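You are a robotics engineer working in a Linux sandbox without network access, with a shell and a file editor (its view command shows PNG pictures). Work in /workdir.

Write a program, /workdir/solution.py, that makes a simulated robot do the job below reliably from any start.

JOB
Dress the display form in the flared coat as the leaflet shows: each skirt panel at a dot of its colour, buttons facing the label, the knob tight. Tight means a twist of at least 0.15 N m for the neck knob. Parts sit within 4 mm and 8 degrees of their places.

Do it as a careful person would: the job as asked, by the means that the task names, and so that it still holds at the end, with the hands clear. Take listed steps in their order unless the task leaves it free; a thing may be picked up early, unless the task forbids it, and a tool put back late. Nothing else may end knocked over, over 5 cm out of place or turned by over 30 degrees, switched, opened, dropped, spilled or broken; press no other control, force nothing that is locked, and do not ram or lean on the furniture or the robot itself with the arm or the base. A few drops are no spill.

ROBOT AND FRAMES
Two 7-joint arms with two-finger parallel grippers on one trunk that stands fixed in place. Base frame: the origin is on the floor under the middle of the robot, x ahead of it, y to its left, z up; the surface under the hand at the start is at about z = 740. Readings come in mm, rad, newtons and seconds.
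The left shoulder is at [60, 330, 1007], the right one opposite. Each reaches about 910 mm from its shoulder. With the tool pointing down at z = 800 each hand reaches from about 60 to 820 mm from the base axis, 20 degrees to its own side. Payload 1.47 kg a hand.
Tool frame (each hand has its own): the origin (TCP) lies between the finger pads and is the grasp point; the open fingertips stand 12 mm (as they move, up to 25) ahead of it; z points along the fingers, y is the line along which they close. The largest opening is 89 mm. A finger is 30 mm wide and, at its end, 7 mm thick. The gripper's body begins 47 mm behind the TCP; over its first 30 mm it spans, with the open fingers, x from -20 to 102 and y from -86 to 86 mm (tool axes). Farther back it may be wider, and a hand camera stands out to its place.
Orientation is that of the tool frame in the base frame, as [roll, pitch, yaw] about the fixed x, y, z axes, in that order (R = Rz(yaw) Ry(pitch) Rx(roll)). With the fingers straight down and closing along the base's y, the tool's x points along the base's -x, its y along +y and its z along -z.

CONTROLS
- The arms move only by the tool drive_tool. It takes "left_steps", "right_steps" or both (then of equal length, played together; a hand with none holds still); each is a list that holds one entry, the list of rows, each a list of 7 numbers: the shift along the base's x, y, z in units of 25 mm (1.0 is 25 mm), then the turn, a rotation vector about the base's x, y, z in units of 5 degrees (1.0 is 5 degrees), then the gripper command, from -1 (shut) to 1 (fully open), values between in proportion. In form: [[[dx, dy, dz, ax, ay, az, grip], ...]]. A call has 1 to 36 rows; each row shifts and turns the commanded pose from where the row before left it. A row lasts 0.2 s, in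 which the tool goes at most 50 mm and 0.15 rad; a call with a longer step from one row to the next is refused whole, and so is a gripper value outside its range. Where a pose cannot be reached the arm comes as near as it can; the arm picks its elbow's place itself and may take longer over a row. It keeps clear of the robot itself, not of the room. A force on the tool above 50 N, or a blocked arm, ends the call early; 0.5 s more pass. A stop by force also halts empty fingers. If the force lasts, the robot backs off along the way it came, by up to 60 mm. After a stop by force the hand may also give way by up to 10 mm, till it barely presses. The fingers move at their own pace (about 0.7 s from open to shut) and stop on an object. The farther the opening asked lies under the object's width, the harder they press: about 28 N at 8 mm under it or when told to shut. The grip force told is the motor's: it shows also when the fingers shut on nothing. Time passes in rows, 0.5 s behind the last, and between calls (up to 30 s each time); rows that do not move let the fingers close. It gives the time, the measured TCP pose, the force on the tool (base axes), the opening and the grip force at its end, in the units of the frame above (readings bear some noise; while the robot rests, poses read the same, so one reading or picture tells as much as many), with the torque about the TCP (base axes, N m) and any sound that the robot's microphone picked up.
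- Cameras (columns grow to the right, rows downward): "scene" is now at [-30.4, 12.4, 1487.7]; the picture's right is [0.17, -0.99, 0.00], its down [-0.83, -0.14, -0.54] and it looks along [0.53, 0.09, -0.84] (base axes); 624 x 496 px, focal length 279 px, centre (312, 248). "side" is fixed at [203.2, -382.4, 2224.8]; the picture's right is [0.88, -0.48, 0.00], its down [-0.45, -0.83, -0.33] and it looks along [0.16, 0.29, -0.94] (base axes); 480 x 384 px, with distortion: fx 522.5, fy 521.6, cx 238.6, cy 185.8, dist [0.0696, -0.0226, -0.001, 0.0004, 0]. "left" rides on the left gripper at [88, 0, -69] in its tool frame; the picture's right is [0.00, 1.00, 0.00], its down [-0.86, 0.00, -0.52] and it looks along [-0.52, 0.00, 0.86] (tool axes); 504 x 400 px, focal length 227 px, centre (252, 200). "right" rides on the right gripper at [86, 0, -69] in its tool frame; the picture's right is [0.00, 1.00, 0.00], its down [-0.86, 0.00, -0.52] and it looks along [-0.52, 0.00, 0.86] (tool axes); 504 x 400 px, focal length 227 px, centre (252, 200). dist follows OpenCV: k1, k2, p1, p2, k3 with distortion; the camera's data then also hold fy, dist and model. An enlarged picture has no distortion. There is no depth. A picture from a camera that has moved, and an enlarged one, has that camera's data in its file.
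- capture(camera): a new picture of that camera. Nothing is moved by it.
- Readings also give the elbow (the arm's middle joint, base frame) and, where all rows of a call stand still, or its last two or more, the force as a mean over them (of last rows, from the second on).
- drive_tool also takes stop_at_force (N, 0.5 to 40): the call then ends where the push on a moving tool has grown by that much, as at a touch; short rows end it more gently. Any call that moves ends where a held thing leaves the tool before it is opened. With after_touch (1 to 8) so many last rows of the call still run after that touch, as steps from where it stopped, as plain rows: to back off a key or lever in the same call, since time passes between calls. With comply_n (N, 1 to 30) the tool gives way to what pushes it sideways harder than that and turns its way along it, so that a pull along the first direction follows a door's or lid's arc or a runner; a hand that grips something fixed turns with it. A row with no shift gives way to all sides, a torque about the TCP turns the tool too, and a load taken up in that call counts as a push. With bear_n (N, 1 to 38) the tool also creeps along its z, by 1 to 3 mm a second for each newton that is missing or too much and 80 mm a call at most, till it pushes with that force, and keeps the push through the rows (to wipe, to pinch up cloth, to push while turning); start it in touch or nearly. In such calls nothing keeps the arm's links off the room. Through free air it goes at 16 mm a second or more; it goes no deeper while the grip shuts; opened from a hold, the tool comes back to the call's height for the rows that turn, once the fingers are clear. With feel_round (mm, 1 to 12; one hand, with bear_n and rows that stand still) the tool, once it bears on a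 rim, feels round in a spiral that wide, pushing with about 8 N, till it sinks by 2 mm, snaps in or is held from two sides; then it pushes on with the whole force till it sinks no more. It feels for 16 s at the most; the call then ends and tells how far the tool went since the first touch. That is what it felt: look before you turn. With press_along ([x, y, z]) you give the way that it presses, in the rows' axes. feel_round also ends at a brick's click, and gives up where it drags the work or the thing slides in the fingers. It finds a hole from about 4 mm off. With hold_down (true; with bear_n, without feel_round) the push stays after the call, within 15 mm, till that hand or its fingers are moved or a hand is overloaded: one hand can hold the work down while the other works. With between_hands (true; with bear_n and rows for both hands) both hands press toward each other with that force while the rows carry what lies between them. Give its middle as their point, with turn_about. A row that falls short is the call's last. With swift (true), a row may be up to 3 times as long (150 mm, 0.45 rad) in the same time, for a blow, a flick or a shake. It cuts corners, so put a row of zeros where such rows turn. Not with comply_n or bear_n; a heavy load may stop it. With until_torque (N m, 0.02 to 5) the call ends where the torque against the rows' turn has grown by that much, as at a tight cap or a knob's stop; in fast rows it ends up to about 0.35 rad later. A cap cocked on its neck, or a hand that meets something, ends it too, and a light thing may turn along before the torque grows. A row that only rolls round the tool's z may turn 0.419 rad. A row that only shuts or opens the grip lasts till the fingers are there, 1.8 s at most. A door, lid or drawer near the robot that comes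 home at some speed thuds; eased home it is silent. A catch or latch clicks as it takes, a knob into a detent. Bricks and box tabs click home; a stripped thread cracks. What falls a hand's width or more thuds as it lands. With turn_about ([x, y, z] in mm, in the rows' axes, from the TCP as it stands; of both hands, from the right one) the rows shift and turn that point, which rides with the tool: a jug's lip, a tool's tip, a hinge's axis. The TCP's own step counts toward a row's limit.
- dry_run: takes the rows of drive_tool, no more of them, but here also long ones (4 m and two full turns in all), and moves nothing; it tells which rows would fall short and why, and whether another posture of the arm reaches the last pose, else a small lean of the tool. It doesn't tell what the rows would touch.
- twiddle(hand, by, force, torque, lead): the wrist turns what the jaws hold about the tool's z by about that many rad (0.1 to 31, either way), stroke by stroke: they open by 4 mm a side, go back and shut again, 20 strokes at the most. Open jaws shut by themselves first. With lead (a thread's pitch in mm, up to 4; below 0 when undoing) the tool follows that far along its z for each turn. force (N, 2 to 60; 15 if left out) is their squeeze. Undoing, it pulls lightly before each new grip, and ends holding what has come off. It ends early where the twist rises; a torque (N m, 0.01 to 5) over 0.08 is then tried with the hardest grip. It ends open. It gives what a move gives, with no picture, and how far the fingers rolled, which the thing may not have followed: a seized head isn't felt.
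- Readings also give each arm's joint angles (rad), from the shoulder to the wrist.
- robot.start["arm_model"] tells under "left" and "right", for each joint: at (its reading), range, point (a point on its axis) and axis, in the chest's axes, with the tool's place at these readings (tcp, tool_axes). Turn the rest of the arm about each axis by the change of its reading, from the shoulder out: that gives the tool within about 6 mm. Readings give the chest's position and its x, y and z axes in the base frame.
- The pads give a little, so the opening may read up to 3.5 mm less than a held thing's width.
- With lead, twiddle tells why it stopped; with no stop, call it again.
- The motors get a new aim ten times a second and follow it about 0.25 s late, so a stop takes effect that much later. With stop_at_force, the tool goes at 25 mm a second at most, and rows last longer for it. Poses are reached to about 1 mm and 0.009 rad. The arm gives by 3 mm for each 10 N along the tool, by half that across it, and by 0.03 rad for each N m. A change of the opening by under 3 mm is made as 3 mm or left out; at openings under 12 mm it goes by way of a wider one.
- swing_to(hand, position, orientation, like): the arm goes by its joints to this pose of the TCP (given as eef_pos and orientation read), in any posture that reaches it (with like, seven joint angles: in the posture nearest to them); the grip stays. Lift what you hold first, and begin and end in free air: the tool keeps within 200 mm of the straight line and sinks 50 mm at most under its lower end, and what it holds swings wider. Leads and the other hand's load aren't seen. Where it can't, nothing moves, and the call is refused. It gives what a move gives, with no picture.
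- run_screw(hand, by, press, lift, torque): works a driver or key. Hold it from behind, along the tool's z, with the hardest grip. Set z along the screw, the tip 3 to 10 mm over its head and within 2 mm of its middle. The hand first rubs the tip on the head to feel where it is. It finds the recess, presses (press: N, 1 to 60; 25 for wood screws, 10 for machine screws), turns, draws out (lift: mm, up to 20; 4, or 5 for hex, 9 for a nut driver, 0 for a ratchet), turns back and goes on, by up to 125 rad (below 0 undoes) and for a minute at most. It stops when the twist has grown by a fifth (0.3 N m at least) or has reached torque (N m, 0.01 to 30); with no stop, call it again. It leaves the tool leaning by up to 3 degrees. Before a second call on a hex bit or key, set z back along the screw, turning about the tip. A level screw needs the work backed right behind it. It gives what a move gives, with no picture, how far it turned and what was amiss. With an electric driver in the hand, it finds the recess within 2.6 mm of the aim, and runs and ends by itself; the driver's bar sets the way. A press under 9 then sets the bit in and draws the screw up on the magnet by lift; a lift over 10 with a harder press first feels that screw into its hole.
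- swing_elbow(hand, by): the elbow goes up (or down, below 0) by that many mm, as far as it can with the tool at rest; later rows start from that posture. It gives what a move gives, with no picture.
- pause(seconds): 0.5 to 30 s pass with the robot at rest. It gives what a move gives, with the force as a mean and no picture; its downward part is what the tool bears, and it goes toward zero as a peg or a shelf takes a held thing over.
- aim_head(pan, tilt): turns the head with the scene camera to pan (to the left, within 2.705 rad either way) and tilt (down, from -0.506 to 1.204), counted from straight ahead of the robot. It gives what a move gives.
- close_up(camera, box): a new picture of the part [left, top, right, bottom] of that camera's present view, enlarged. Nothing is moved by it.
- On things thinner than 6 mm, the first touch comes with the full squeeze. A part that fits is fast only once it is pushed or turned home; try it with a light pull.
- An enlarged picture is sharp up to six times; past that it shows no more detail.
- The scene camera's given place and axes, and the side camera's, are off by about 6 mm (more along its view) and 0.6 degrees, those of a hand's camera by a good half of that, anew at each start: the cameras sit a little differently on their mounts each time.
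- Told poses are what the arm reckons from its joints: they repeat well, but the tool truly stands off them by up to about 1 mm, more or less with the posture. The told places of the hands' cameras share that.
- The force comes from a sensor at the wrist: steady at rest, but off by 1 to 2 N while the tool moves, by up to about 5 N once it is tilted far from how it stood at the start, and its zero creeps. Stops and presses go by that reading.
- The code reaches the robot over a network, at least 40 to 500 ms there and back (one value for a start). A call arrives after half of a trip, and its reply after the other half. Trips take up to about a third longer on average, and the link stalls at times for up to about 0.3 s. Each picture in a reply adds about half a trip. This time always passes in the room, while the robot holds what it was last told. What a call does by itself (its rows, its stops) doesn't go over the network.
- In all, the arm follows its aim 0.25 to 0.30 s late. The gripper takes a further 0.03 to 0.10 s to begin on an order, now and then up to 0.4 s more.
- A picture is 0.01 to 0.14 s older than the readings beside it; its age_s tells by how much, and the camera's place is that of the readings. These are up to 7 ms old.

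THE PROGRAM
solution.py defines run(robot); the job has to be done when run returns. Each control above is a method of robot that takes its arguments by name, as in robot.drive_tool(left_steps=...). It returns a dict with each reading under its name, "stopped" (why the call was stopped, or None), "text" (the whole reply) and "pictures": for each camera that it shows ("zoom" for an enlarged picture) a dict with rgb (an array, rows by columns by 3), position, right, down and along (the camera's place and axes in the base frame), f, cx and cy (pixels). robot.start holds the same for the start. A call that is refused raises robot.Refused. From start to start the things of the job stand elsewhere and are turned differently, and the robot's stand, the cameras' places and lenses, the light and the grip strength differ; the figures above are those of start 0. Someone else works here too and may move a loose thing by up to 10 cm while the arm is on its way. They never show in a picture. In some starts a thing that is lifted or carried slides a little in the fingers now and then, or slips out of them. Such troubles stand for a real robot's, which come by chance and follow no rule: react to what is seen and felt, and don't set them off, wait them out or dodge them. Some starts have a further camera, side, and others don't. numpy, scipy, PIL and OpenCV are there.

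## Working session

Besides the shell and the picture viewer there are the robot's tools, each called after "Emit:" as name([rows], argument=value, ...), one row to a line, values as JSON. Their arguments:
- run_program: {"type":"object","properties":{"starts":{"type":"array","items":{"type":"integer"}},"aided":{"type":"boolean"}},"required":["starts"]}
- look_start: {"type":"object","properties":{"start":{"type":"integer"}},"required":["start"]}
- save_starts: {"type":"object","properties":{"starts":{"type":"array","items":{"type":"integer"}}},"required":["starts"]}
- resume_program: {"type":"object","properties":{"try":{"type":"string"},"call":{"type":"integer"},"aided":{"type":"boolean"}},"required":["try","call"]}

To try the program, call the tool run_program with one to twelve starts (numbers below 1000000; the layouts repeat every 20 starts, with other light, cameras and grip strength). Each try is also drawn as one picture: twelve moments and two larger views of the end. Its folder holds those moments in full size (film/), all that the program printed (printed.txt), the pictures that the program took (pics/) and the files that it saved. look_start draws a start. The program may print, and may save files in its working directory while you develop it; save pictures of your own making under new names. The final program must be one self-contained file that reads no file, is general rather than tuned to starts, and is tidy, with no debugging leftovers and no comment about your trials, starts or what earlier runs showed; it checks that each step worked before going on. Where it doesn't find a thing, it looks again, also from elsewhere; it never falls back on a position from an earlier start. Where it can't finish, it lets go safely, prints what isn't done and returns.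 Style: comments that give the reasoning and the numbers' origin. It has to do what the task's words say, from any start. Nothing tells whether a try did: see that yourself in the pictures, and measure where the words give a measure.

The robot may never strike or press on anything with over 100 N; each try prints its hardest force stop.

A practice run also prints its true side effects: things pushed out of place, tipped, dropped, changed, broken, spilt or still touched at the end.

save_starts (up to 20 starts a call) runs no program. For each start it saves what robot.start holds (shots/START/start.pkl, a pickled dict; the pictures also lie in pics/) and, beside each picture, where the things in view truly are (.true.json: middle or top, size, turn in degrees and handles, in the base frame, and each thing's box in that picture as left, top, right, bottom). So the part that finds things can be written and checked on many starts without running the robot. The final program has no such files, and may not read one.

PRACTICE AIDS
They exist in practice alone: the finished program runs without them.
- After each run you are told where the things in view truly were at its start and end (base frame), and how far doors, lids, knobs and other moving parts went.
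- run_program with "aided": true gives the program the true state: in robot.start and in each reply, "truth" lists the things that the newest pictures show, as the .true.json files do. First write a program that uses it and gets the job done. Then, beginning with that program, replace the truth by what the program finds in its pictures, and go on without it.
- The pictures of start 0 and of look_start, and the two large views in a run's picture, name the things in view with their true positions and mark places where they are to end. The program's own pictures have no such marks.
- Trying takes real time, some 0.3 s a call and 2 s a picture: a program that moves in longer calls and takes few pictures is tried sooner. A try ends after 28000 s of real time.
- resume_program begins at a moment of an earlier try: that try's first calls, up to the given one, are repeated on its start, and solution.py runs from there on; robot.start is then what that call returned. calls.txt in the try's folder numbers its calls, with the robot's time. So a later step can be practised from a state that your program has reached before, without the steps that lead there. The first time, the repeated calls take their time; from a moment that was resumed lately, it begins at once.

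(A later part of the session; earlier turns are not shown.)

```bash
cd /workdir; wc -l src/*.py dev/*.py; cat src/a_geometry.py src/c_parts.py
```

```text
    86 src/a_geometry.py
   403 src/b_vision.py
   130 src/c_parts.py
   373 src/d_arm.py
   392 src/e_world.py
   110 src/f_plan.py
   259 src/g_job.py
    24 dev/armov.py
    44 dev/ba0.py
    76 dev/base.py
    60 dev/dbg.py
    27 dev/det.py
    28 dev/explore.py
    33 dev/fitform.py
    68 dev/fitparts.py
    44 dev/fitparts2.py
    28 dev/fitrings.py
    21 dev/k0.py
    44 dev/kin.py
    12 dev/mont.py
    17 dev/rec.py
    28 dev/replay.py
    15 dev/show.py
    29 dev/sim.py
    26 dev/t1.py
    12 dev/t2.py
     8 dev/t3.py
    11 dev/t4.py
    78 dev/tools.py
  2486 total
from collections import namedtuple

import cv2
import numpy as np
from scipy.spatial.transform import Rotation

# Lengths are in mm, angles in rad, and poses are 4 x 4 matrices in the base frame.
X, Y, Z = np.eye(3)
DEG = np.pi / 180
HANDS = ("left", "right")


class Failed(Exception):
    """A step did not work and cannot be made good where it stands."""


def unit(v):
    v = np.asarray(v, float)
    return v / (np.linalg.norm(v, axis=-1, keepdims=True) + 1e-12)


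def pose(p=(0, 0, 0), R=None):
    T = np.eye(4)
    T[:3, 3] = p
    if R is not None:
        T[:3, :3] = R
    return T


def spin(rotvec):
    return Rotation.from_rotvec(rotvec).as_matrix()


def shift(x=0.0, y=0.0, z=0.0):
    return pose((x, y, z))


def turn(axis, angle):
    return pose(R=spin(np.asarray(axis) * angle))


def axes(z, x):
    """The rotation with this z axis whose x axis lies as near to x as it can."""
    z = unit(z)
    x = unit(np.asarray(x, float) - z * np.dot(x, z))
    return np.column_stack([x, np.cross(z, x), z])


def inv(T):
    return pose(-T[:3, :3].T @ T[:3, 3], T[:3, :3].T)


def apply(T, points):
    return np.asarray(points, float) @ T[:3, :3].T + T[:3, 3]


def rotvec(R):
    return Rotation.from_matrix(R[:3, :3]).as_rotvec()


def twist(T):
    return np.r_[T[:3, 3], rotvec(T)]


def gap(A, B):
    """Distance and angle between two poses."""
    d = twist(inv(A) @ B)
    return np.linalg.norm(d[:3]), np.linalg.norm(d[3:])


def between(A, B, t):
    return pose(A[:3, 3] + t * (B[:3, 3] - A[:3, 3]),
                spin(t * rotvec(B[:3, :3] @ A[:3, :3].T)) @ A[:3, :3])


def heading(azimuth, elevation=0.0):
    return np.array([np.cos(azimuth) * np.cos(elevation), np.sin(azimuth) * np.cos(elevation),
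                     np.sin(elevation)])


def yaw_of(T):
    return np.arctan2(T[1, 0], T[0, 0])


def wrap(angle):
    return (angle + np.pi) % (2 * np.pi) - np.pi
# ---------------------------------------------------------------------------------------------
# The kit. All sizes were measured by fitting these shapes to enlarged pictures.
# ---------------------------------------------------------------------------------------------

FLARE = 53 / 125            # the form's cone narrows from 80 to 27 mm over its 125 mm
FACE = 36 * DEG             # and has ten faces
BASE, WAIST, STUD_END = 16.0, 125.0, 255.0


class Kind:
    """A kind of thing. paint gives the colour of points on it, downs the ways that it can lie (what
    points down, in its own axes), and period the turn about its z after which it looks the same."""

    def __init__(self, name, shape, paint, downs=(-Z,), period=2 * np.pi, bulk=None, pitch=1.5):
        self.name, self.shape, self.period, self.bulk = name, shape, period, bulk or shape
        self.skin = shape.skin(pitch)
        self.colours = paint(*self.skin.T)
        counts = np.bincount(self.colours, minlength=6)[:ANY]
        self.main = counts.argmax()
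        self.marks = [RED] if counts[RED] else [BROWN] if counts[BROWN] else [GOLD]
        self.middle = (self.skin.min(0) + self.skin.max(0)) / 2
        self.radius = np.linalg.norm(self.skin - self.middle, axis=1).max()
        self.hull = self.bulk.skin(self.radius / 4)
        self.rests = []     # poses on the level z = 0, with the middle over the origin
        for down in downs:
            T = pose(R=axes(-np.array(down, float), X if abs(down[0]) < 0.99 else Z).T) @ pose(-self.middle)
            self.rests.append(shift(z=-apply(T, self.skin)[:, 2].min()) @ T)


def form_shape():
    corner = 1 / np.cos(FACE / 2)
    s = Shape().loft(ring(100, -BASE, n=48), ring(100, -2, n=48), ring(98, 0, n=48))
    s.loft(ring(80 * corner, 0, n=10, phase=FACE / 2), ring(27 * corner, WAIST, n=10, phase=FACE / 2))
    s.loft(rectangle(-3.5, 3.5, -6, 6, WAIST), rectangle(-3.5, 3.5, -6, 6, 231), rectangle(-2.3, 2.3, -4.8, 4.8, 236))
    s.loft(ring(2.8, 235.5, n=12), ring(2.8, STUD_END - 1, n=12), ring(1.8, STUD_END, n=12), soft=(1,))
    for k in range(10):
        pin = 19.5 * heading(k * FACE)
        s.loft(*(ring(r, WAIST + z, at=pin, n=10) for r, z in ((1.5, -0.5), (1.5, 5.7), (0.65, 8))), soft=(1,))
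        s.line(ring(4, 0.3, at=dot(k), n=12), Z)
    return s


def dot(face):
    """Each face's dot lies on the base, 8.7 degrees beside the face's middle."""
    return 92.5 * heading(face * FACE + 8.7 * DEG) + 0.3 * Z


def panel_shape():
    """The origin lies under the hole in the tab; x points outward and z up when the panel hangs."""
    def at(z, out):
        return 7.5 - FLARE * z + out

    def half_width(z):
        return 8.36 - 0.1383 * z

    s, hem, tab = Shape(), -120.7, np.array([[-5.6, -4.1, 0], [9.8, -8.36, 0], [9.8, 8.36, 0], [-5.6, 4.1, 0]])
    s.loft(*(rectangle(at(z, 0.23), at(z, 2.33), -half_width(z), half_width(z), z) for z in (0, hem)), soft=(0,))
    s.loft(*(rectangle(at(z, 2.33), at(z, 12), -5.05, 5.05, z) for z in (-12, hem)))
    s.loft(tab, tab + 2 * Z).line(ring(2.25, 2, n=16), Z)
    for z in (-106.6, -102.55, -99.7):      # the borders of the gold hem and stripe
        s.line([(at(z, 12), -5, z), (at(z, 12), 5, z)], (1, 0, FLARE), False)
        for side in (-1, 1):
            s.line([(at(z, 2.33), side * 5, z), (at(z, 2.33), side * half_width(z), z)], (1, 0, FLARE), False)
    return s


def bodice_shape():
    """The origin lies in the middle of the waist, and x points toward the buttons."""
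    rings = [ring(rx, z, ry) for z, rx, ry in (
        (0, 23.05, 26.9), (14, 24.75, 29.5), (28, 26.3, 32.2), (42, 27.55, 35.05), (54, 26.7, 37.25),
        (64, 24.45, 38.55), (74, 19.7, 39.65), (82.8, 13.5, 38.5))]
    s = Shape().loft(*rings, soft=range(1, 8)).loft(ring(11, 82.8), ring(11, 98.8), ring(10, 99.8))
    s.line(rectangle(-3.95, 3.95, -6.45, 6.45, 99.8), Z)
    for side in (-1, 1):
        s.line(rectangle(-4.3, 4.3, side * 30 - 1.6, side * 30 + 1.6, 82.8), Z)
        s.line([(r[0, 0] + 0.2, side * 5.05, r[0, 2]) for r in rings], X, False)
    return s


def sleeve_shape(s=None, T=np.eye(4)):
    """The origin lies under the shoulder plate; x points outward."""
    def plate(z, inset):
        x, y = -4.84 + inset, 8.9 - inset
        return np.array([[x + 1.5, -y, z], [22, -y, z], [22, y, z], [x + 1.5, y, z], [x, y - 1.5, z], [x, 1.5 - y, z]])

    tube = T @ shift(22) @ turn(Y, -10.4 * DEG)
    s = (s or Shape()).loft(plate(0, 0), plate(4, 0), plate(5, 1), soft=(1,), T=T)
    s.loft(ring(8.95, -83, n=24), ring(11, -4, n=24), ring(9, 3, n=24), soft=(1,), T=tube)
    return s.loft(ring(8.1, -95, n=24), ring(8.9, -83, n=24), T=tube)


STAND = (-12, 12, -20, 20, 0, 111.4)
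HOOKS = [shift(0, side * 12, 111.4) @ turn(Z, side * np.pi / 2) @ turn(Y, 1.5 * DEG) for side in (-1, 1)]


def ring_shape(profile, bore):
    s = Shape().loft(*(ring(r, z) for z, r in profile), soft=range(1, len(profile) - 1))
    return s.line(ring(bore, profile[-1][0]), Z)


def ring_paint(colour, bore):
    return lambda x, y, z: np.where(np.hypot(x, y) < bore, ANY, colour)


def panel_kind(name, colour):
    # Rib up, it rests on its hem and the tip of its tab; rib down, it tips to either side.
    return Kind(name, panel_shape(), lambda x, y, z: np.where(z < -104, GOLD, colour),
                [(-0.882, 0, -0.471), (0.86, 0.35, 0.37), (0.86, -0.35, 0.37)])


FORM = Kind("form", form_shape(), lambda x, y, z: np.where(z < 0.1, BROWN, np.where(z < WAIST + 0.1, PALE, ANY)),
            period=FACE, pitch=2.5,
            bulk=Shape().loft(ring(101, -BASE, n=20), ring(101, 0, n=20)).box(-3.5, 3.5, -6, 6, WAIST, 236)
            .loft(ring(84.1, 0, n=10, phase=FACE / 2), ring(28.4, WAIST, n=10, phase=FACE / 2))
            .loft(ring(22, WAIST, n=10), ring(22, WAIST + 8, n=10)).box(-3, 3, -3, 3, 236, STUD_END))
PANELS = {RED: panel_kind("red panel", RED), PALE: panel_kind("cream panel", PALE)}
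BELT = Kind("belt", ring_shape([(0, 28.9), (8, 28.9), (12, 27.9)], 8.2), ring_paint(GOLD, 8), period=0)
BODICE = Kind("bodice", bodice_shape(), lambda x, y, z: np.where(
    z > 83.5, np.where(np.hypot(x, y) < 8, ANY, PALE), np.where((x > 0) & (np.abs(y) < 5) & (z < 82), GOLD, RED)),
    [-Z, (1, 0, -0.04), (-1, 0, -0.04)], pitch=2.0)
SLEEVE = Kind("sleeve", sleeve_shape(), lambda x, y, z: np.where(z < -82, GOLD, PALE), [Y, -Y])
RACK = Kind("sleeve stand", sleeve_shape(sleeve_shape(Shape().box(*STAND), HOOKS[0]), HOOKS[1]),
            lambda x, y, z: np.where((np.abs(y) < 20.5) & (z < 111.5), BROWN, np.where(z < 29, GOLD, PALE)),
            period=np.pi, bulk=Shape().box(*STAND), pitch=2.0)
COLLAR = Kind("collar", ring_shape([(0, 15.95), (11.8, 15.95)], 12), ring_paint(GOLD, 12), period=0)
DISC = Kind("neck disc", ring_shape([(0, 14.45), (2.5, 15), (6.4, 15), (8.9, 14.45)], 3.5),
            ring_paint(BROWN, 3.5), period=0)
KNOB = Kind("knob", Shape().loft(ring(8.3, 0), ring(10.9, 2.6), ring(12.6, 5.5), ring(12.8, 13), ring(12, 18.1),
                                 ring(6.4, 21.6), soft=(1, 2, 5)).loft(ring(6.4, 21.3, n=16), ring(3, 26.1, n=16)),
            lambda x, y, z: np.where(z > 13, GOLD, ANY), period=0)      # its lower half mirrors the mat
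```

```bash
cd /workdir; cat src/f_plan.py
```

```text
# ---------------------------------------------------------------------------------------------
# Planning: which arm takes a thing, and how, so that it can also put it where it goes
# ---------------------------------------------------------------------------------------------

# T is the tool's pose in the thing's axes; the fingers come and go at the opening.
Grip = namedtuple("Grip", "T width opening cost")
# A pose T at which a thing is taken or left, and the poses by which it gets from there to free air.
Stop = namedtuple("Stop", "T way thing tag", defaults=(None, None))
# How an arm serves a stop: the step by which the open hand backs off to free air, its posture there,
# and its posture at the end of the way.
Station = namedtuple("Station", "cost arm grip stop back q_back q_out")


def pinch(foot, up, side, lean, width, spare, cost, rise=1.5):
    """A grip on a line that rises from foot. The hand leans toward side, where its camera is, or away
    from it. The pads' lowest corner stays rise above foot, with the line well inside the pads."""
    up, side, way = unit(up), unit(side), 1 if lean >= 0 else -1
    back = np.cos(lean) * up + np.sin(lean) * side
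    across = np.cos(lean) * side - np.sin(lean) * up
    corner = foot + rise * up + way * np.interp(abs(lean) / DEG, (0, 12, 45, 78, 90), (15, 7, 0, -7, -15)) * side
    return Grip(pose(corner - way * 15 * across + tip(width) * back, axes(-back, across)), width, width + spare, cost)


def panel_grips():
    """By the rib, with the camera toward the tab: only so does it see the hole and the pin."""
    out, slope = unit([1, 0, FLARE]), unit([-FLARE, 0, 1])
    return [pinch(np.array([9.83 - FLARE * z, 0, z]), out, slope, lean * DEG, 10.1, 14, abs(lean) / 25 + extra)
            for z, extra in ((-45, 0), (-75, 0.6)) for lean in (0, 15, 28, 40, -15, -30, -45)]


def ring_grips(diameter, leans):
    return [pinch(np.zeros(3), Z, X, lean * DEG, diameter, 14, abs(lean) / 25 + extra, rise)
            for lean in leans for rise, extra in ((1.5, 0), (4.0, 1.5))]


GRIPS = {
    **{kind: panel_grips() for kind in PANELS.values()},
    BELT: ring_grips(57.8, (-25, -30, -35, 35, -50, -60)),
    COLLAR: ring_grips(31.9, (0, 15, -15, 28, -30, -45)),
    DISC: ring_grips(30, (0, 15, -15, 28, -30, -45)),
    KNOB: ring_grips(25.6, (0, 15, -15, 28, -30, -45)),
    BODICE: [pinch(82.8 * Z, Z, heading(a * DEG), lean * DEG, 22, 16, abs(lean) / 30 + abs(np.sin(a * DEG)) / 2, 2.5)
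             for a in range(0, 360, 45) for lean in (0, 20, -20, -40) + ((-60, -75, -90, 40, 60) if a % 180 == 0 else ())],
    SLEEVE: [pinch(np.zeros(3), Z, side, lean * DEG, 17.8, 10, abs(lean) / 20 + extra, 0.9)
             for side, extra in ((-X, 0), (X, 1)) for lean in (0, 12, -12, 25, -25)],
    FORM: [pinch(208 * Z, Z, side, lean * DEG, width, 18, abs(lean) / 40 + extra, 0)
           for side, width, extra in ((X, 7, 0), (-X, 7, 0), (Y, 12, 0.3), (-Y, 12, 0.3)) for lean in (0, 25, -25, 45, -65)],
}


def variants(kind, T):
    """Round things may be held and seated at any turn."""
    return [T @ turn(Z, a * DEG) for a in (range(0, 360, 30) if kind.period == 0 else (0,))]


class Planner:
    """Plans for one state of the table."""

    def __init__(self, world, kind):
        self.world, self.kind, self.known = world, kind, {}

    def station(self, arm, grip, stop):
        key = (arm.name, id(grip), id(stop))
            self.known[key] = grip, stop, self._station(arm, grip, stop)
        return self.known[key][2]

    def _station(self, arm, grip, stop):
        tool = stop.T @ grip.T
        way = [T @ grip.T for T in stop.way]
        if not all(arm.may_reach(T) for T in (tool, way[-1])):
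            return None
        obstacles = self.world.obstacles(but=stop.thing)
        itself = [t.distance for t in self.world.things if t.carrier is stop.thing is not None]
        itself.append(Thing(self.kind, stop.T).distance)
        for back in (shift(z=-d) for d in (45, 70, 100)):
            if clearance(placed(hand_balls(grip.opening), tool @ back), obstacles + itself) > 18:
                break
        room = 500.0
        for width, path, things in ((grip.opening, [tool @ back], obstacles + itself), (grip.width, way, obstacles)):
            poses = np.array([tool] + [between(A, B, t) for A, B in zip([tool] + path, path)
                                       for t in np.linspace(1, 0, int(gap(A, B)[0] / 15) + 1, endpoint=False)])
            balls = placed(hand_balls(width), poses)
            # The fingers are placed to a millimetre; the rest of the hand is to keep 3 mm more.
            balls[..., 3] += 3 * (balls[..., 3] > 10)
            room = min(room, clearance(balls, things).min())
            if room < 0.5:
                return None
        for q, cost in arm.best_postures(tool, obstacles + itself, other=False, count=3):
            q_back, q_out = arm.follow(q, [tool @ back], obstacles), arm.follow(q, way, obstacles)
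            if q_back is not None and q_out is not None:
                return Station(cost + max(0, 1.3 - room), arm, grip, stop, back, q_back, q_out)
        return None

    def best(self, arm, grip, stops):
        return min(filter(None, (self.station(arm, grip, stop) for stop in stops)), key=lambda s: s.cost, default=None)

    def transfer(self, sources, targets, grips=None):
        """The cheapest way to take the thing at one of the sources and leave it at one of the targets:
        its cost and the two stations, or None."""
        best = None
        for grip in sorted(grips or GRIPS[self.kind], key=lambda g: g.cost):
            if best and best[0] < grip.cost + 1.5:
                break
            for arm in self.world.arms:
                leave = self.best(arm, grip, targets)
                take = leave and self.best(arm, grip, sources)
                if take and (best is None or grip.cost + take.cost + leave.cost < best[0]):
                    best = grip.cost + take.cost + leave.cost, take, leave
        return best
```

```bash
cd /workdir; cat src/g_job.py; cat /tmp/t.py; cat dev/mk.sh dev/dbg.py dev/rec.py
```

```text
# ---------------------------------------------------------------------------------------------
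# Handling
# ---------------------------------------------------------------------------------------------

# A place in the coat: the pose T in the axes of the thing that bears it.
Seat = namedtuple("Seat", "base T")

# The way out of a seat, in its axes: first to just above the pin, post or slot, then to free air.
WAYS = {**dict.fromkeys(PANELS.values(), ((0, 0, 12), (22, 0, 32))), BELT: ((0, 0, 132), (0, 0, 155)),
        BODICE: ((0, 0, 120), (0, 0, 142)), SLEEVE: ((0, 0, 16), (25, 0, 34)), COLLAR: ((0, 0, 21), (0, 0, 58)),
        DISC: ((0, 0, 20), (0, 0, 45)), KNOB: ((0, 0, 12), (0, 0, 35))}
# A panel is offered with its hem 5 mm out, so that the tab lands first and the hem then swings in.
OFFERS = dict.fromkeys(PANELS.values(), turn(Y, -2.5 * DEG))
IN_HAND = (2.0, 0.8, 2.0, 0.04, 0.1, 0.04)      # between the pads a thing can slide and pivot
NUDGED = (0.7, 0.7, 0.4, 0.002, 0.002, 0.004)   # the form from one picture to the next


class Astray(Exception):
    """A thing is not where it was thought to be."""


def misfit(kind, T, goal):
    """How far a thing at T is from the goal: mm at its origin or its middle, and the angle."""
    d = inv(goal) @ T
    points = np.array([np.zeros(3), kind.middle])
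    angle = np.arccos(np.clip(d[2, 2], -1, 1)) if kind.period == 0 else np.linalg.norm(rotvec(d))
    return np.linalg.norm(apply(d, points) - points, axis=1).max(), angle


class Dresser:
    def __init__(self, robot):
        self.rig = Rig(robot)
        self.world = World(self.rig)

    # --- looking

    def views(self, arm, points, margin=15.0):
        """Pictures of these points from the hand's camera and, unless the arm hides them, the head's."""
        w = self.world
        eye = w.scene_camera.T[:3, 3]
        free = w.blockers()[-1].shape.hides(points, eye).mean() < 0.7
        return [w.photo(camera, points, margin) for camera in ([arm, None] if free else [arm])]

    def refit(self, thing, views, sigma, frame, guesses=(), good=0.72):
        """Fits a thing where it should be, and if that is poor, from other guesses (poses in frame's axes)."""
        start, best = thing.T, (-1, None)
        for guess in (None, np.eye(4), *guesses):
            thing.put(start if guess is None else frame @ guess @ inv(frame) @ start, thing.carrier)
            thing.loosen(sigma, frame)
            if guess is not None:
                slide(views[0], thing, thing.own[0], 10)
                thing.own[0].prior = thing.own[0].T.copy()
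            best = max(best, (self.world.merit(thing, views, 3), thing.T), key=lambda b: b[0])
            if best[0] > good:
                break
        thing.put(best[1], thing.carrier)
        return best[0]

    def check_hold(self, arm, thing, views=None):
        """Makes sure that the hand still holds the thing and, given pictures, measures how."""
        if arm.width < arm.order + 3:
            raise Astray(thing)
        if views:
            pivots = [turn(Y, a * DEG) for a in (10, -10, 20, -20, 32, -32, 45, -45)]
            if self.refit(thing, views, IN_HAND, arm.tool @ shift(z=20), pivots) < 0.5:
                raise Failed(f"the {thing.kind.name} is not to be made out in the hand")
            self.note_load(arm, thing)

    @staticmethod
    def note_load(arm, thing):
        points = apply(inv(arm.tool) @ thing.T, thing.kind.hull)
        arm.load = np.column_stack([points, np.full(len(points), 2.0)])

    def measure_coat(self, views, *also):
        """Fits the form with all that is on it, together with these things, which the caller has loosened.
        What the cameras' places are off by then drops out of the one's pose relative to the other."""
        form = self.world.form
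        coat = [t for t in self.world.things if t.rides(form) and t not in also]
        for doubt in (2.5, 8, 25):
            start = form.T
            form.loosen(np.multiply(NUDGED, np.array([doubt / 2.5] * 2 + [1, 1, 1, doubt / 2.5]) ** 1.5), start)
            if doubt > 10:
                slide(views[-1], form, form.own[0], doubt)
            pairs = [(view, t) for t in coat + list(also) for view in views]
            shares, counts = np.array(fit(pairs, min(doubt, 6))[:len(views) * len(coat)]).T
            if shares @ counts > 0.6 * counts.sum() > 20:
                return
        form.put(start)
        raise Astray(form)

    # --- where things are taken and left

    @staticmethod
    def targets(kind, seats):
        stops = []
        for seat in seats:
            for T in variants(kind, seat.T):
                offer = OFFERS.get(kind, np.eye(4))
                way = [seat.base.T @ T @ shift(*p) @ offer for p in WAYS[kind]]
                stops.append(Stop(seat.base.T @ T @ offer, way, None, Seat(seat.base, T)))
        return stops

    @staticmethod
    def sources(thing):
        stops = []
        for T in variants(thing.kind, thing.T):
            if thing.seat is None:
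                way = [shift(z=45) @ T]
            else:
                seat = thing.seat.base.T @ thing.seat.T
                way = [pose(apply(seat, p), T[:3, :3]) for p in WAYS[thing.kind]]
            stops.append(Stop(T, way, thing))
        return stops

    # --- the moves

    def take(self, station):
        """Goes to a thing, looks once more, grips it and lifts it clear. Tells whether it holds it."""
        w, arm, grip, stop = self.world, station.arm, station.grip, station.stop
        thing = stop.thing
        thing.put(stop.T, thing.carrier)
        w.park(arm.other)
        arm.grip(grip.opening)
        arm.swing(station.q_back, w.obstacles())
        views = self.views(arm, thing.corners)
        level = thing.seat is None and w.beyond_mat(thing.middle) < -thing.kind.radius
        if thing is w.form:
            self.measure_coat(views)
        elif self.refit(thing, views, RESTING if level else TIPPED, pose(thing.middle)) < 0.6:
            raise Astray(thing)
        if max(misfit(thing.kind, thing.T, stop.T) / np.array([4, 4 * DEG])) > 1:
            return False
        tool = thing.T @ grip.T
        arm.move(tool @ shift(z=-15), stop_at_force=6)
        if not arm.move(tool, speed=10, stop_at_force=3):
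            arm.move(arm.tool @ shift(z=-0.7))
        if gap(arm.tool, tool)[0] > 3 or not -4 < arm.grip(grip.width - 9) - grip.width < 2:
            arm.grip(grip.opening)
            arm.move(tool @ station.back)
            return False
        lift = [T @ inv(stop.T) @ arm.tool for T in stop.way]
        thing.put(arm.tool @ inv(grip.T), arm)
        thing.seat = None
        self.note_load(arm, thing)
        arm.move(lift[0], speed=25, stop_at_force=20)
        self.check_hold(arm, thing)
        print('lifted',arm.reading('contact_force'),arm.reading('wrist_torque'),arm.width,arm.tool[:3,3]-lift[0][:3,3])
        if lift[1:]:
            arm.move(*lift[1:], speed=70)
        return True

    @staticmethod
    def release(station, thing, carrier=None):
        arm = station.arm
        thing.put(thing.T, carrier)
        arm.load = np.zeros((0, 4))
        arm.grip(station.grip.opening)
        arm.move(arm.aim @ station.back, speed=50)

    def sight(self, arm, thing, seat):
        """Measures the held thing and its seat in the same pictures. Gives the tool's pose in the thing's axes."""
        goal = seat.base.T @ seat.T
        self.check_hold(arm, thing)
        views = self.views(arm, np.vstack([thing.corners, apply(goal @ inv(thing.T), thing.corners)]), 25)
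        self.check_hold(arm, thing, views)
        if seat.base is not self.world.form:
            seat.base.loosen(SETTLED)
        self.measure_coat(views, thing.loosen(np.multiply(IN_HAND, 0.5), arm.tool @ shift(z=20)))
        return inv(thing.T) @ arm.tool

    def insert(self, station, thing):
        """Brings a held thing over its seat, lines it up by sight and lowers it. Tells whether it is home."""
        arm, seat, kind = station.arm, station.stop.tag, thing.kind
        offer, (hover, outside) = OFFERS.get(kind, np.eye(4)), WAYS[kind]

        def at(*offset):
            return seat.base.T @ seat.T @ shift(*offset) @ offer

        arm.swing(station.q_out, self.world.obstacles())
        hold = self.sight(arm, thing, seat)
        if max(gap(hold, station.grip.T) / np.array([6, 8 * DEG])) > 1:
            return False
        for _ in range(3):
            arm.move(at(*hover) @ hold, speed=50, stop_at_force=5)
            for _ in range(4):
                hold = self.sight(arm, thing, seat)
                miss = inv(at(*hover)) @ thing.T
                if np.linalg.norm(miss[:2, 3]) < 1.0 and misfit(kind, miss, np.eye(4))[1] < 1.0 * DEG:
                    break
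                arm.move(at(*hover) @ hold, speed=15)
            # Slowly till it has entered; the stop at a touch comes 0.25 s late.
            entered = max(0.7, hover[2] - 35)
            if arm.move(at(*hover) @ hold, at(0, 0, entered) @ hold, speed=6, stop_at_force=3) and entered > 1:
                if arm.move(at(0, 0, 8) @ hold, speed=20, stop_at_force=5):
                    arm.move(at(0, 0, 0.7) @ hold, speed=6, stop_at_force=3)
            hold = self.sight(arm, thing, seat)
            if max(misfit(kind, thing.T, at()) / np.array([2.5, 4 * DEG])) < 1:
                return True
            arm.move(shift(z=at(*hover)[2, 3] - thing.T[2, 3]) @ arm.tool, speed=25)
            hold = self.sight(arm, thing, seat)
        arm.move(at(*outside) @ hold, speed=50)
        return False

    def inspect(self, arm, thing):
        """Measures a thing on the form. Tells whether it sits within 3 mm and 6 degrees of its place."""
        views = self.views(arm, thing.corners, 25)
        seat = thing.seat.base.T @ thing.seat.T
        if self.refit(thing, views, (1.5, 0.03), thing.T, [inv(thing.T) @ seat], good=1) < 0.5:
            raise Astray(thing)
        self.measure_coat(views, thing.loosen((1.0, 0.03), thing.T))
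        thing.loosen(SETTLED, thing.T)
        return max(misfit(thing.kind, thing.T, thing.seat.base.T @ thing.seat.T) / np.array([3, 6 * DEG])) < 1

    def put_on(self, plan, seats):
        _, take, leave = plan
        arm, thing = take.arm, take.stop.thing
        if not self.take(take):
            return False
        for _ in range(3):
            self.check_hold(arm, thing, self.views(arm, thing.corners))
            held = take.grip._replace(T=inv(thing.T) @ arm.tool)
            station = Planner(self.world, thing.kind).best(arm, held, self.targets(thing.kind, seats))
            if station is None:
                raise Failed("no station")
            if self.insert(station, thing):
                thing.seat = station.stop.tag
                self.release(station, thing, self.world.form)
                return self.inspect(arm, thing)
        raise Failed("does not go in")

    def move_form(self, angle, position):
        """Turns the form by the angle and brings it to the position. It hangs by its post just clear
        of the mat meanwhile, in as many strokes as the wrist needs."""
        w, form = self.world, self.world.form
        for _ in range(10):
            start, planner = form.T, Planner(w, FORM)
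            if abs(angle) < 3 * DEG and np.linalg.norm((position - start[:3, 3])[:2]) < 4:
                return
            for share in (1, 0.67, 0.5, 0.34, 0.2):
                way = [pose(t * (position - start[:3, 3]) * [1, 1, 0] + 7 * Z) @ start @ turn(Z, t * angle)
                       for t in np.linspace(0, share, int(abs(share * angle) / (15 * DEG)) + 2)]
                stop, obstacles = Stop(start, way, form), w.obstacles(but=form)
                stations = [s for arm in w.arms for grip in GRIPS[FORM] if (s := planner.station(arm, grip, stop))
                            and arm.follow(s.q_out, [way[-1] @ grip.T @ s.back], obstacles) is not None]
                if stations:
                    break
            else:
                raise Failed("the form's post is out of reach")
            station = min(stations, key=lambda s: s.cost + s.grip.cost)
            if self.take(station):
                arm = station.arm
                self.check_hold(arm, form)
                arm.move(shift(z=-7) @ arm.aim, speed=8, stop_at_force=12)
                print('set down',arm.reading('contact_force'),arm.reading('wrist_torque'),arm.width)
                self.release(station, form)
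                form.put(pose((*form.T[:2, 3], start[2, 3])) @ turn(Z, yaw_of(form.T)))
                self.measure_coat(self.views(arm, form.corners))
            angle -= share * angle + wrap(yaw_of(form.T) - yaw_of(start) - share * angle)
        raise Failed("the form cannot be turned")
def one(d,colour):
    w=d.world;kind=PANELS[colour];done=[t.seat.T for t in w.of(kind) if t.seat]
    seats=[Seat(w.form,T) for T in (turn(Z,k*FACE)@shift(19.5,0,125) for k in w.faces[colour]) if not any(np.allclose(T,U) for U in done)]
    plan=Planner(w,kind).transfer([s for t in w.of(kind) if not t.seat for s in d.sources(t)],d.targets(kind,seats))
    d.put_on(plan,seats);checkpoint(d)
def run(robot):
    robot=Recorder(robot);d=restore(robot,'/workdir/runs/012_start0/ck0127.pkl');w=d.world

    d.move_form(144*DEG,w.form.T[:3,3]);print(w.form.T);checkpoint(d)
    one(d,RED);one(d,RED);one(d,PALE);one(d,PALE)
#!/bin/bash
# mk.sh letters tail-file...
cd /workdir; L=$1; shift
: > solution.py
for f in src/*.py; do b=$(basename $f); if [[ $L == *${b:0:1}* ]]; then cat $f >> solution.py; printf '\n\n' >> solution.py; fi; done
cat "$@" >> solution.py
# dev hooks: overlays, checkpoints, timing
import os,glob
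_n=[0]
def _draw(view,bodies):
    im=view.rgb.copy()
    for b,col in bodies:
        for u in view.outline(b,4)[1].round().astype(int):im[u[1],u[0]]=col
    return im
def _save(self,name,views,main):
    w=self.world;ims=[_draw(v,[(t,(0,255,255) if t in main else (0,255,0)) for t in w.things]) for v in views]
    W=np.zeros((500,sum(i.shape[1] for i in ims),3),np.uint8);x=0
    for i in ims:W[:i.shape[0],x:x+i.shape[1]]=i[:500];x+=i.shape[1]
    Image.fromarray(W).save(f'o{self.rig.robot.n:04d}_{name}.jpg',quality=88)
def _wrap(cls,name,after):
    f=getattr(cls,name)
    def g(self,*a,**k):
        r=f(self,*a,**k);after(self,r,*a,**k);return r
    setattr(cls,name,g)
def _p(self,*a):print(f'[{self.rig.robot.n} {self.rig.now["time"]:.0f}s]',*a,flush=True)
def _tw(T):t=twist(T);t[3:]/=DEG;return t.round(1)
_refit=Dresser.refit
def refit(self,thing,views,*a,**k):
    T0=thing.T;r=_refit(self,thing,views,*a,**k)
    _p(self,'refit',thing.kind.name,round(r,2),len(views),'moved',_tw(inv(T0)@thing.T));self._v=views
    if thing.carrier is None or r<.7:_save(self,'refit',views,[thing])
    return r
Dresser.refit=refit
def _sight(self,r,arm,thing,seat):
    _p(self,'  sight',_tw(inv(seat.base.T@seat.T)@thing.T),'F',arm.reading('contact_force').round(1),'w',arm.width);_save(self,'sight',self._v,[thing])
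_wrap(Dresser,'sight',_sight)
def _insp(self,r,arm,thing):
    _p(self,'INSPECT',thing.kind.name,r,_tw(inv(thing.seat.base.T@thing.seat.T)@thing.T),'form',self.world.form.T[:3,3].round(1),round(yaw_of(self.world.form.T)/DEG,1));_save(self,'inspect',self._v,[thing])
_wrap(Dresser,'inspect',_insp)
def _take(self,r,st):
    g=st.grip;_p(self,'take',st.stop.thing.kind.name,st.arm.name,r,'cost',round(st.cost,1),'grip',[i for i,h in enumerate(GRIPS[st.stop.thing.kind]) if h is g],'w',st.arm.width,'F',st.arm.reading('contact_force').round(1))
_wrap(Dresser,'take',_take)
def _drive(self,r,*a,**k):
    if not r:print(f'[{self.rig.robot.n}]    stopped:',self.rig.now['stopped'],self.reading('contact_force').round(1),flush=True)
_wrap(Arm,'drive',_drive)
KINDS={k.name:k for k in [FORM,*PANELS.values(),BELT,BODICE,SLEEVE,RACK,COLLAR,DISC,KNOB]}
def checkpoint(d,name=''):
    w=d.world;ix=lambda c:None if c is None else c.name if isinstance(c,Arm) else w.things.index(c)
    S=dict(things=[(t.kind.name,t.T,ix(t.carrier),t.seat and (ix(t.seat.base),t.seat.T)) for t in w.things],clutter=[c.__dict__ for c in w.clutter],
      w={k:getattr(w,k) for k in('table','mat','mat_half','casts','faces')},scene=w.scene_camera.prior,arms={a.name:(a.mount.T,a.order,a.load,a.aim) for a in w.arms},
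      start=Recorder.pack(None,d.rig.robot.start),now={k:v for k,v in d.rig.now.items() if k!='pictures'},extra={k:v for k,v in d.__dict__.items() if isinstance(v,np.ndarray)})
    pickle.dump(S,open(f'ck{d.rig.robot.n:04d}.pkl','wb'));_p(d,'checkpoint',name,round(_time.time()-_T0))
def restore(robot,path):
    S=pickle.load(open(path,'rb'));st=S['start'];st['pictures']={k:{**p,'rgb':cv2.imdecode(p['rgb'],1)} for k,p in st['pictures'].items()}
    live=robot.start;robot.start=st;robot.n=int(path[-8:-4]);d=Dresser(robot);w=d.world;d.rig.now.update(S['now']);d.rig.now.update({k:v for k,v in live.items() if k!='pictures'})
    w.__dict__.update(S['w']);d.__dict__.update(S['extra']);w.scene_camera=Link(S['scene'],(1.,.0015));w.clutter=[]
    for c in S['clutter']:s=Shape();s.__dict__.update(c);w.clutter.append(s)
    for a in w.arms:m,a.order,a.load,a.aim=S['arms'][a.name];a.mount=Link(m)
    w.things=[Thing(KINDS[k],T) for k,T,_,_ in S['things']];w.form=w.things[0]
    for t,(k,T,c,seat) in zip(w.things,S['things']):
        if c is not None:t.put(T,d.rig.arms[c] if isinstance(c,str) else w.things[c])
        if c==0:t.loosen(SETTLED,T)
        if seat:t.seat=Seat(w.things[seat[0]],seat[1])
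        if t.kind is RACK:t.shape=RACK.bulk
    return d
_T0=_time.time()
import pickle,time as _time
from PIL import Image
np.set_printoptions(precision=2,suppress=True,linewidth=170)
class Recorder:
    """logs every call so that a run can be replayed offline"""
    def __init__(s,robot):
        s.r=robot;s.start=robot.start;s.Refused=robot.Refused;s.f=open('log.pkl','wb');pickle.dump(s.pack(robot.start),s.f);s.n=0
    def pack(s,r):
        r=dict(r);r['pictures']={k:{**p,'rgb':cv2.imencode('.png',p['rgb'])[1]} for k,p in r.get('pictures',{}).items()};return r
    def __getattr__(s,name):
        def f(**k):
            s.n+=1
            try:r=getattr(s.r,name)(**k)
            except s.Refused as e:
                s.n-=1;pickle.dump((name,k,str(e)),s.f);s.f.flush();raise
            pickle.dump((name,k,s.pack(r)),s.f);s.f.flush();return r
        return f
```

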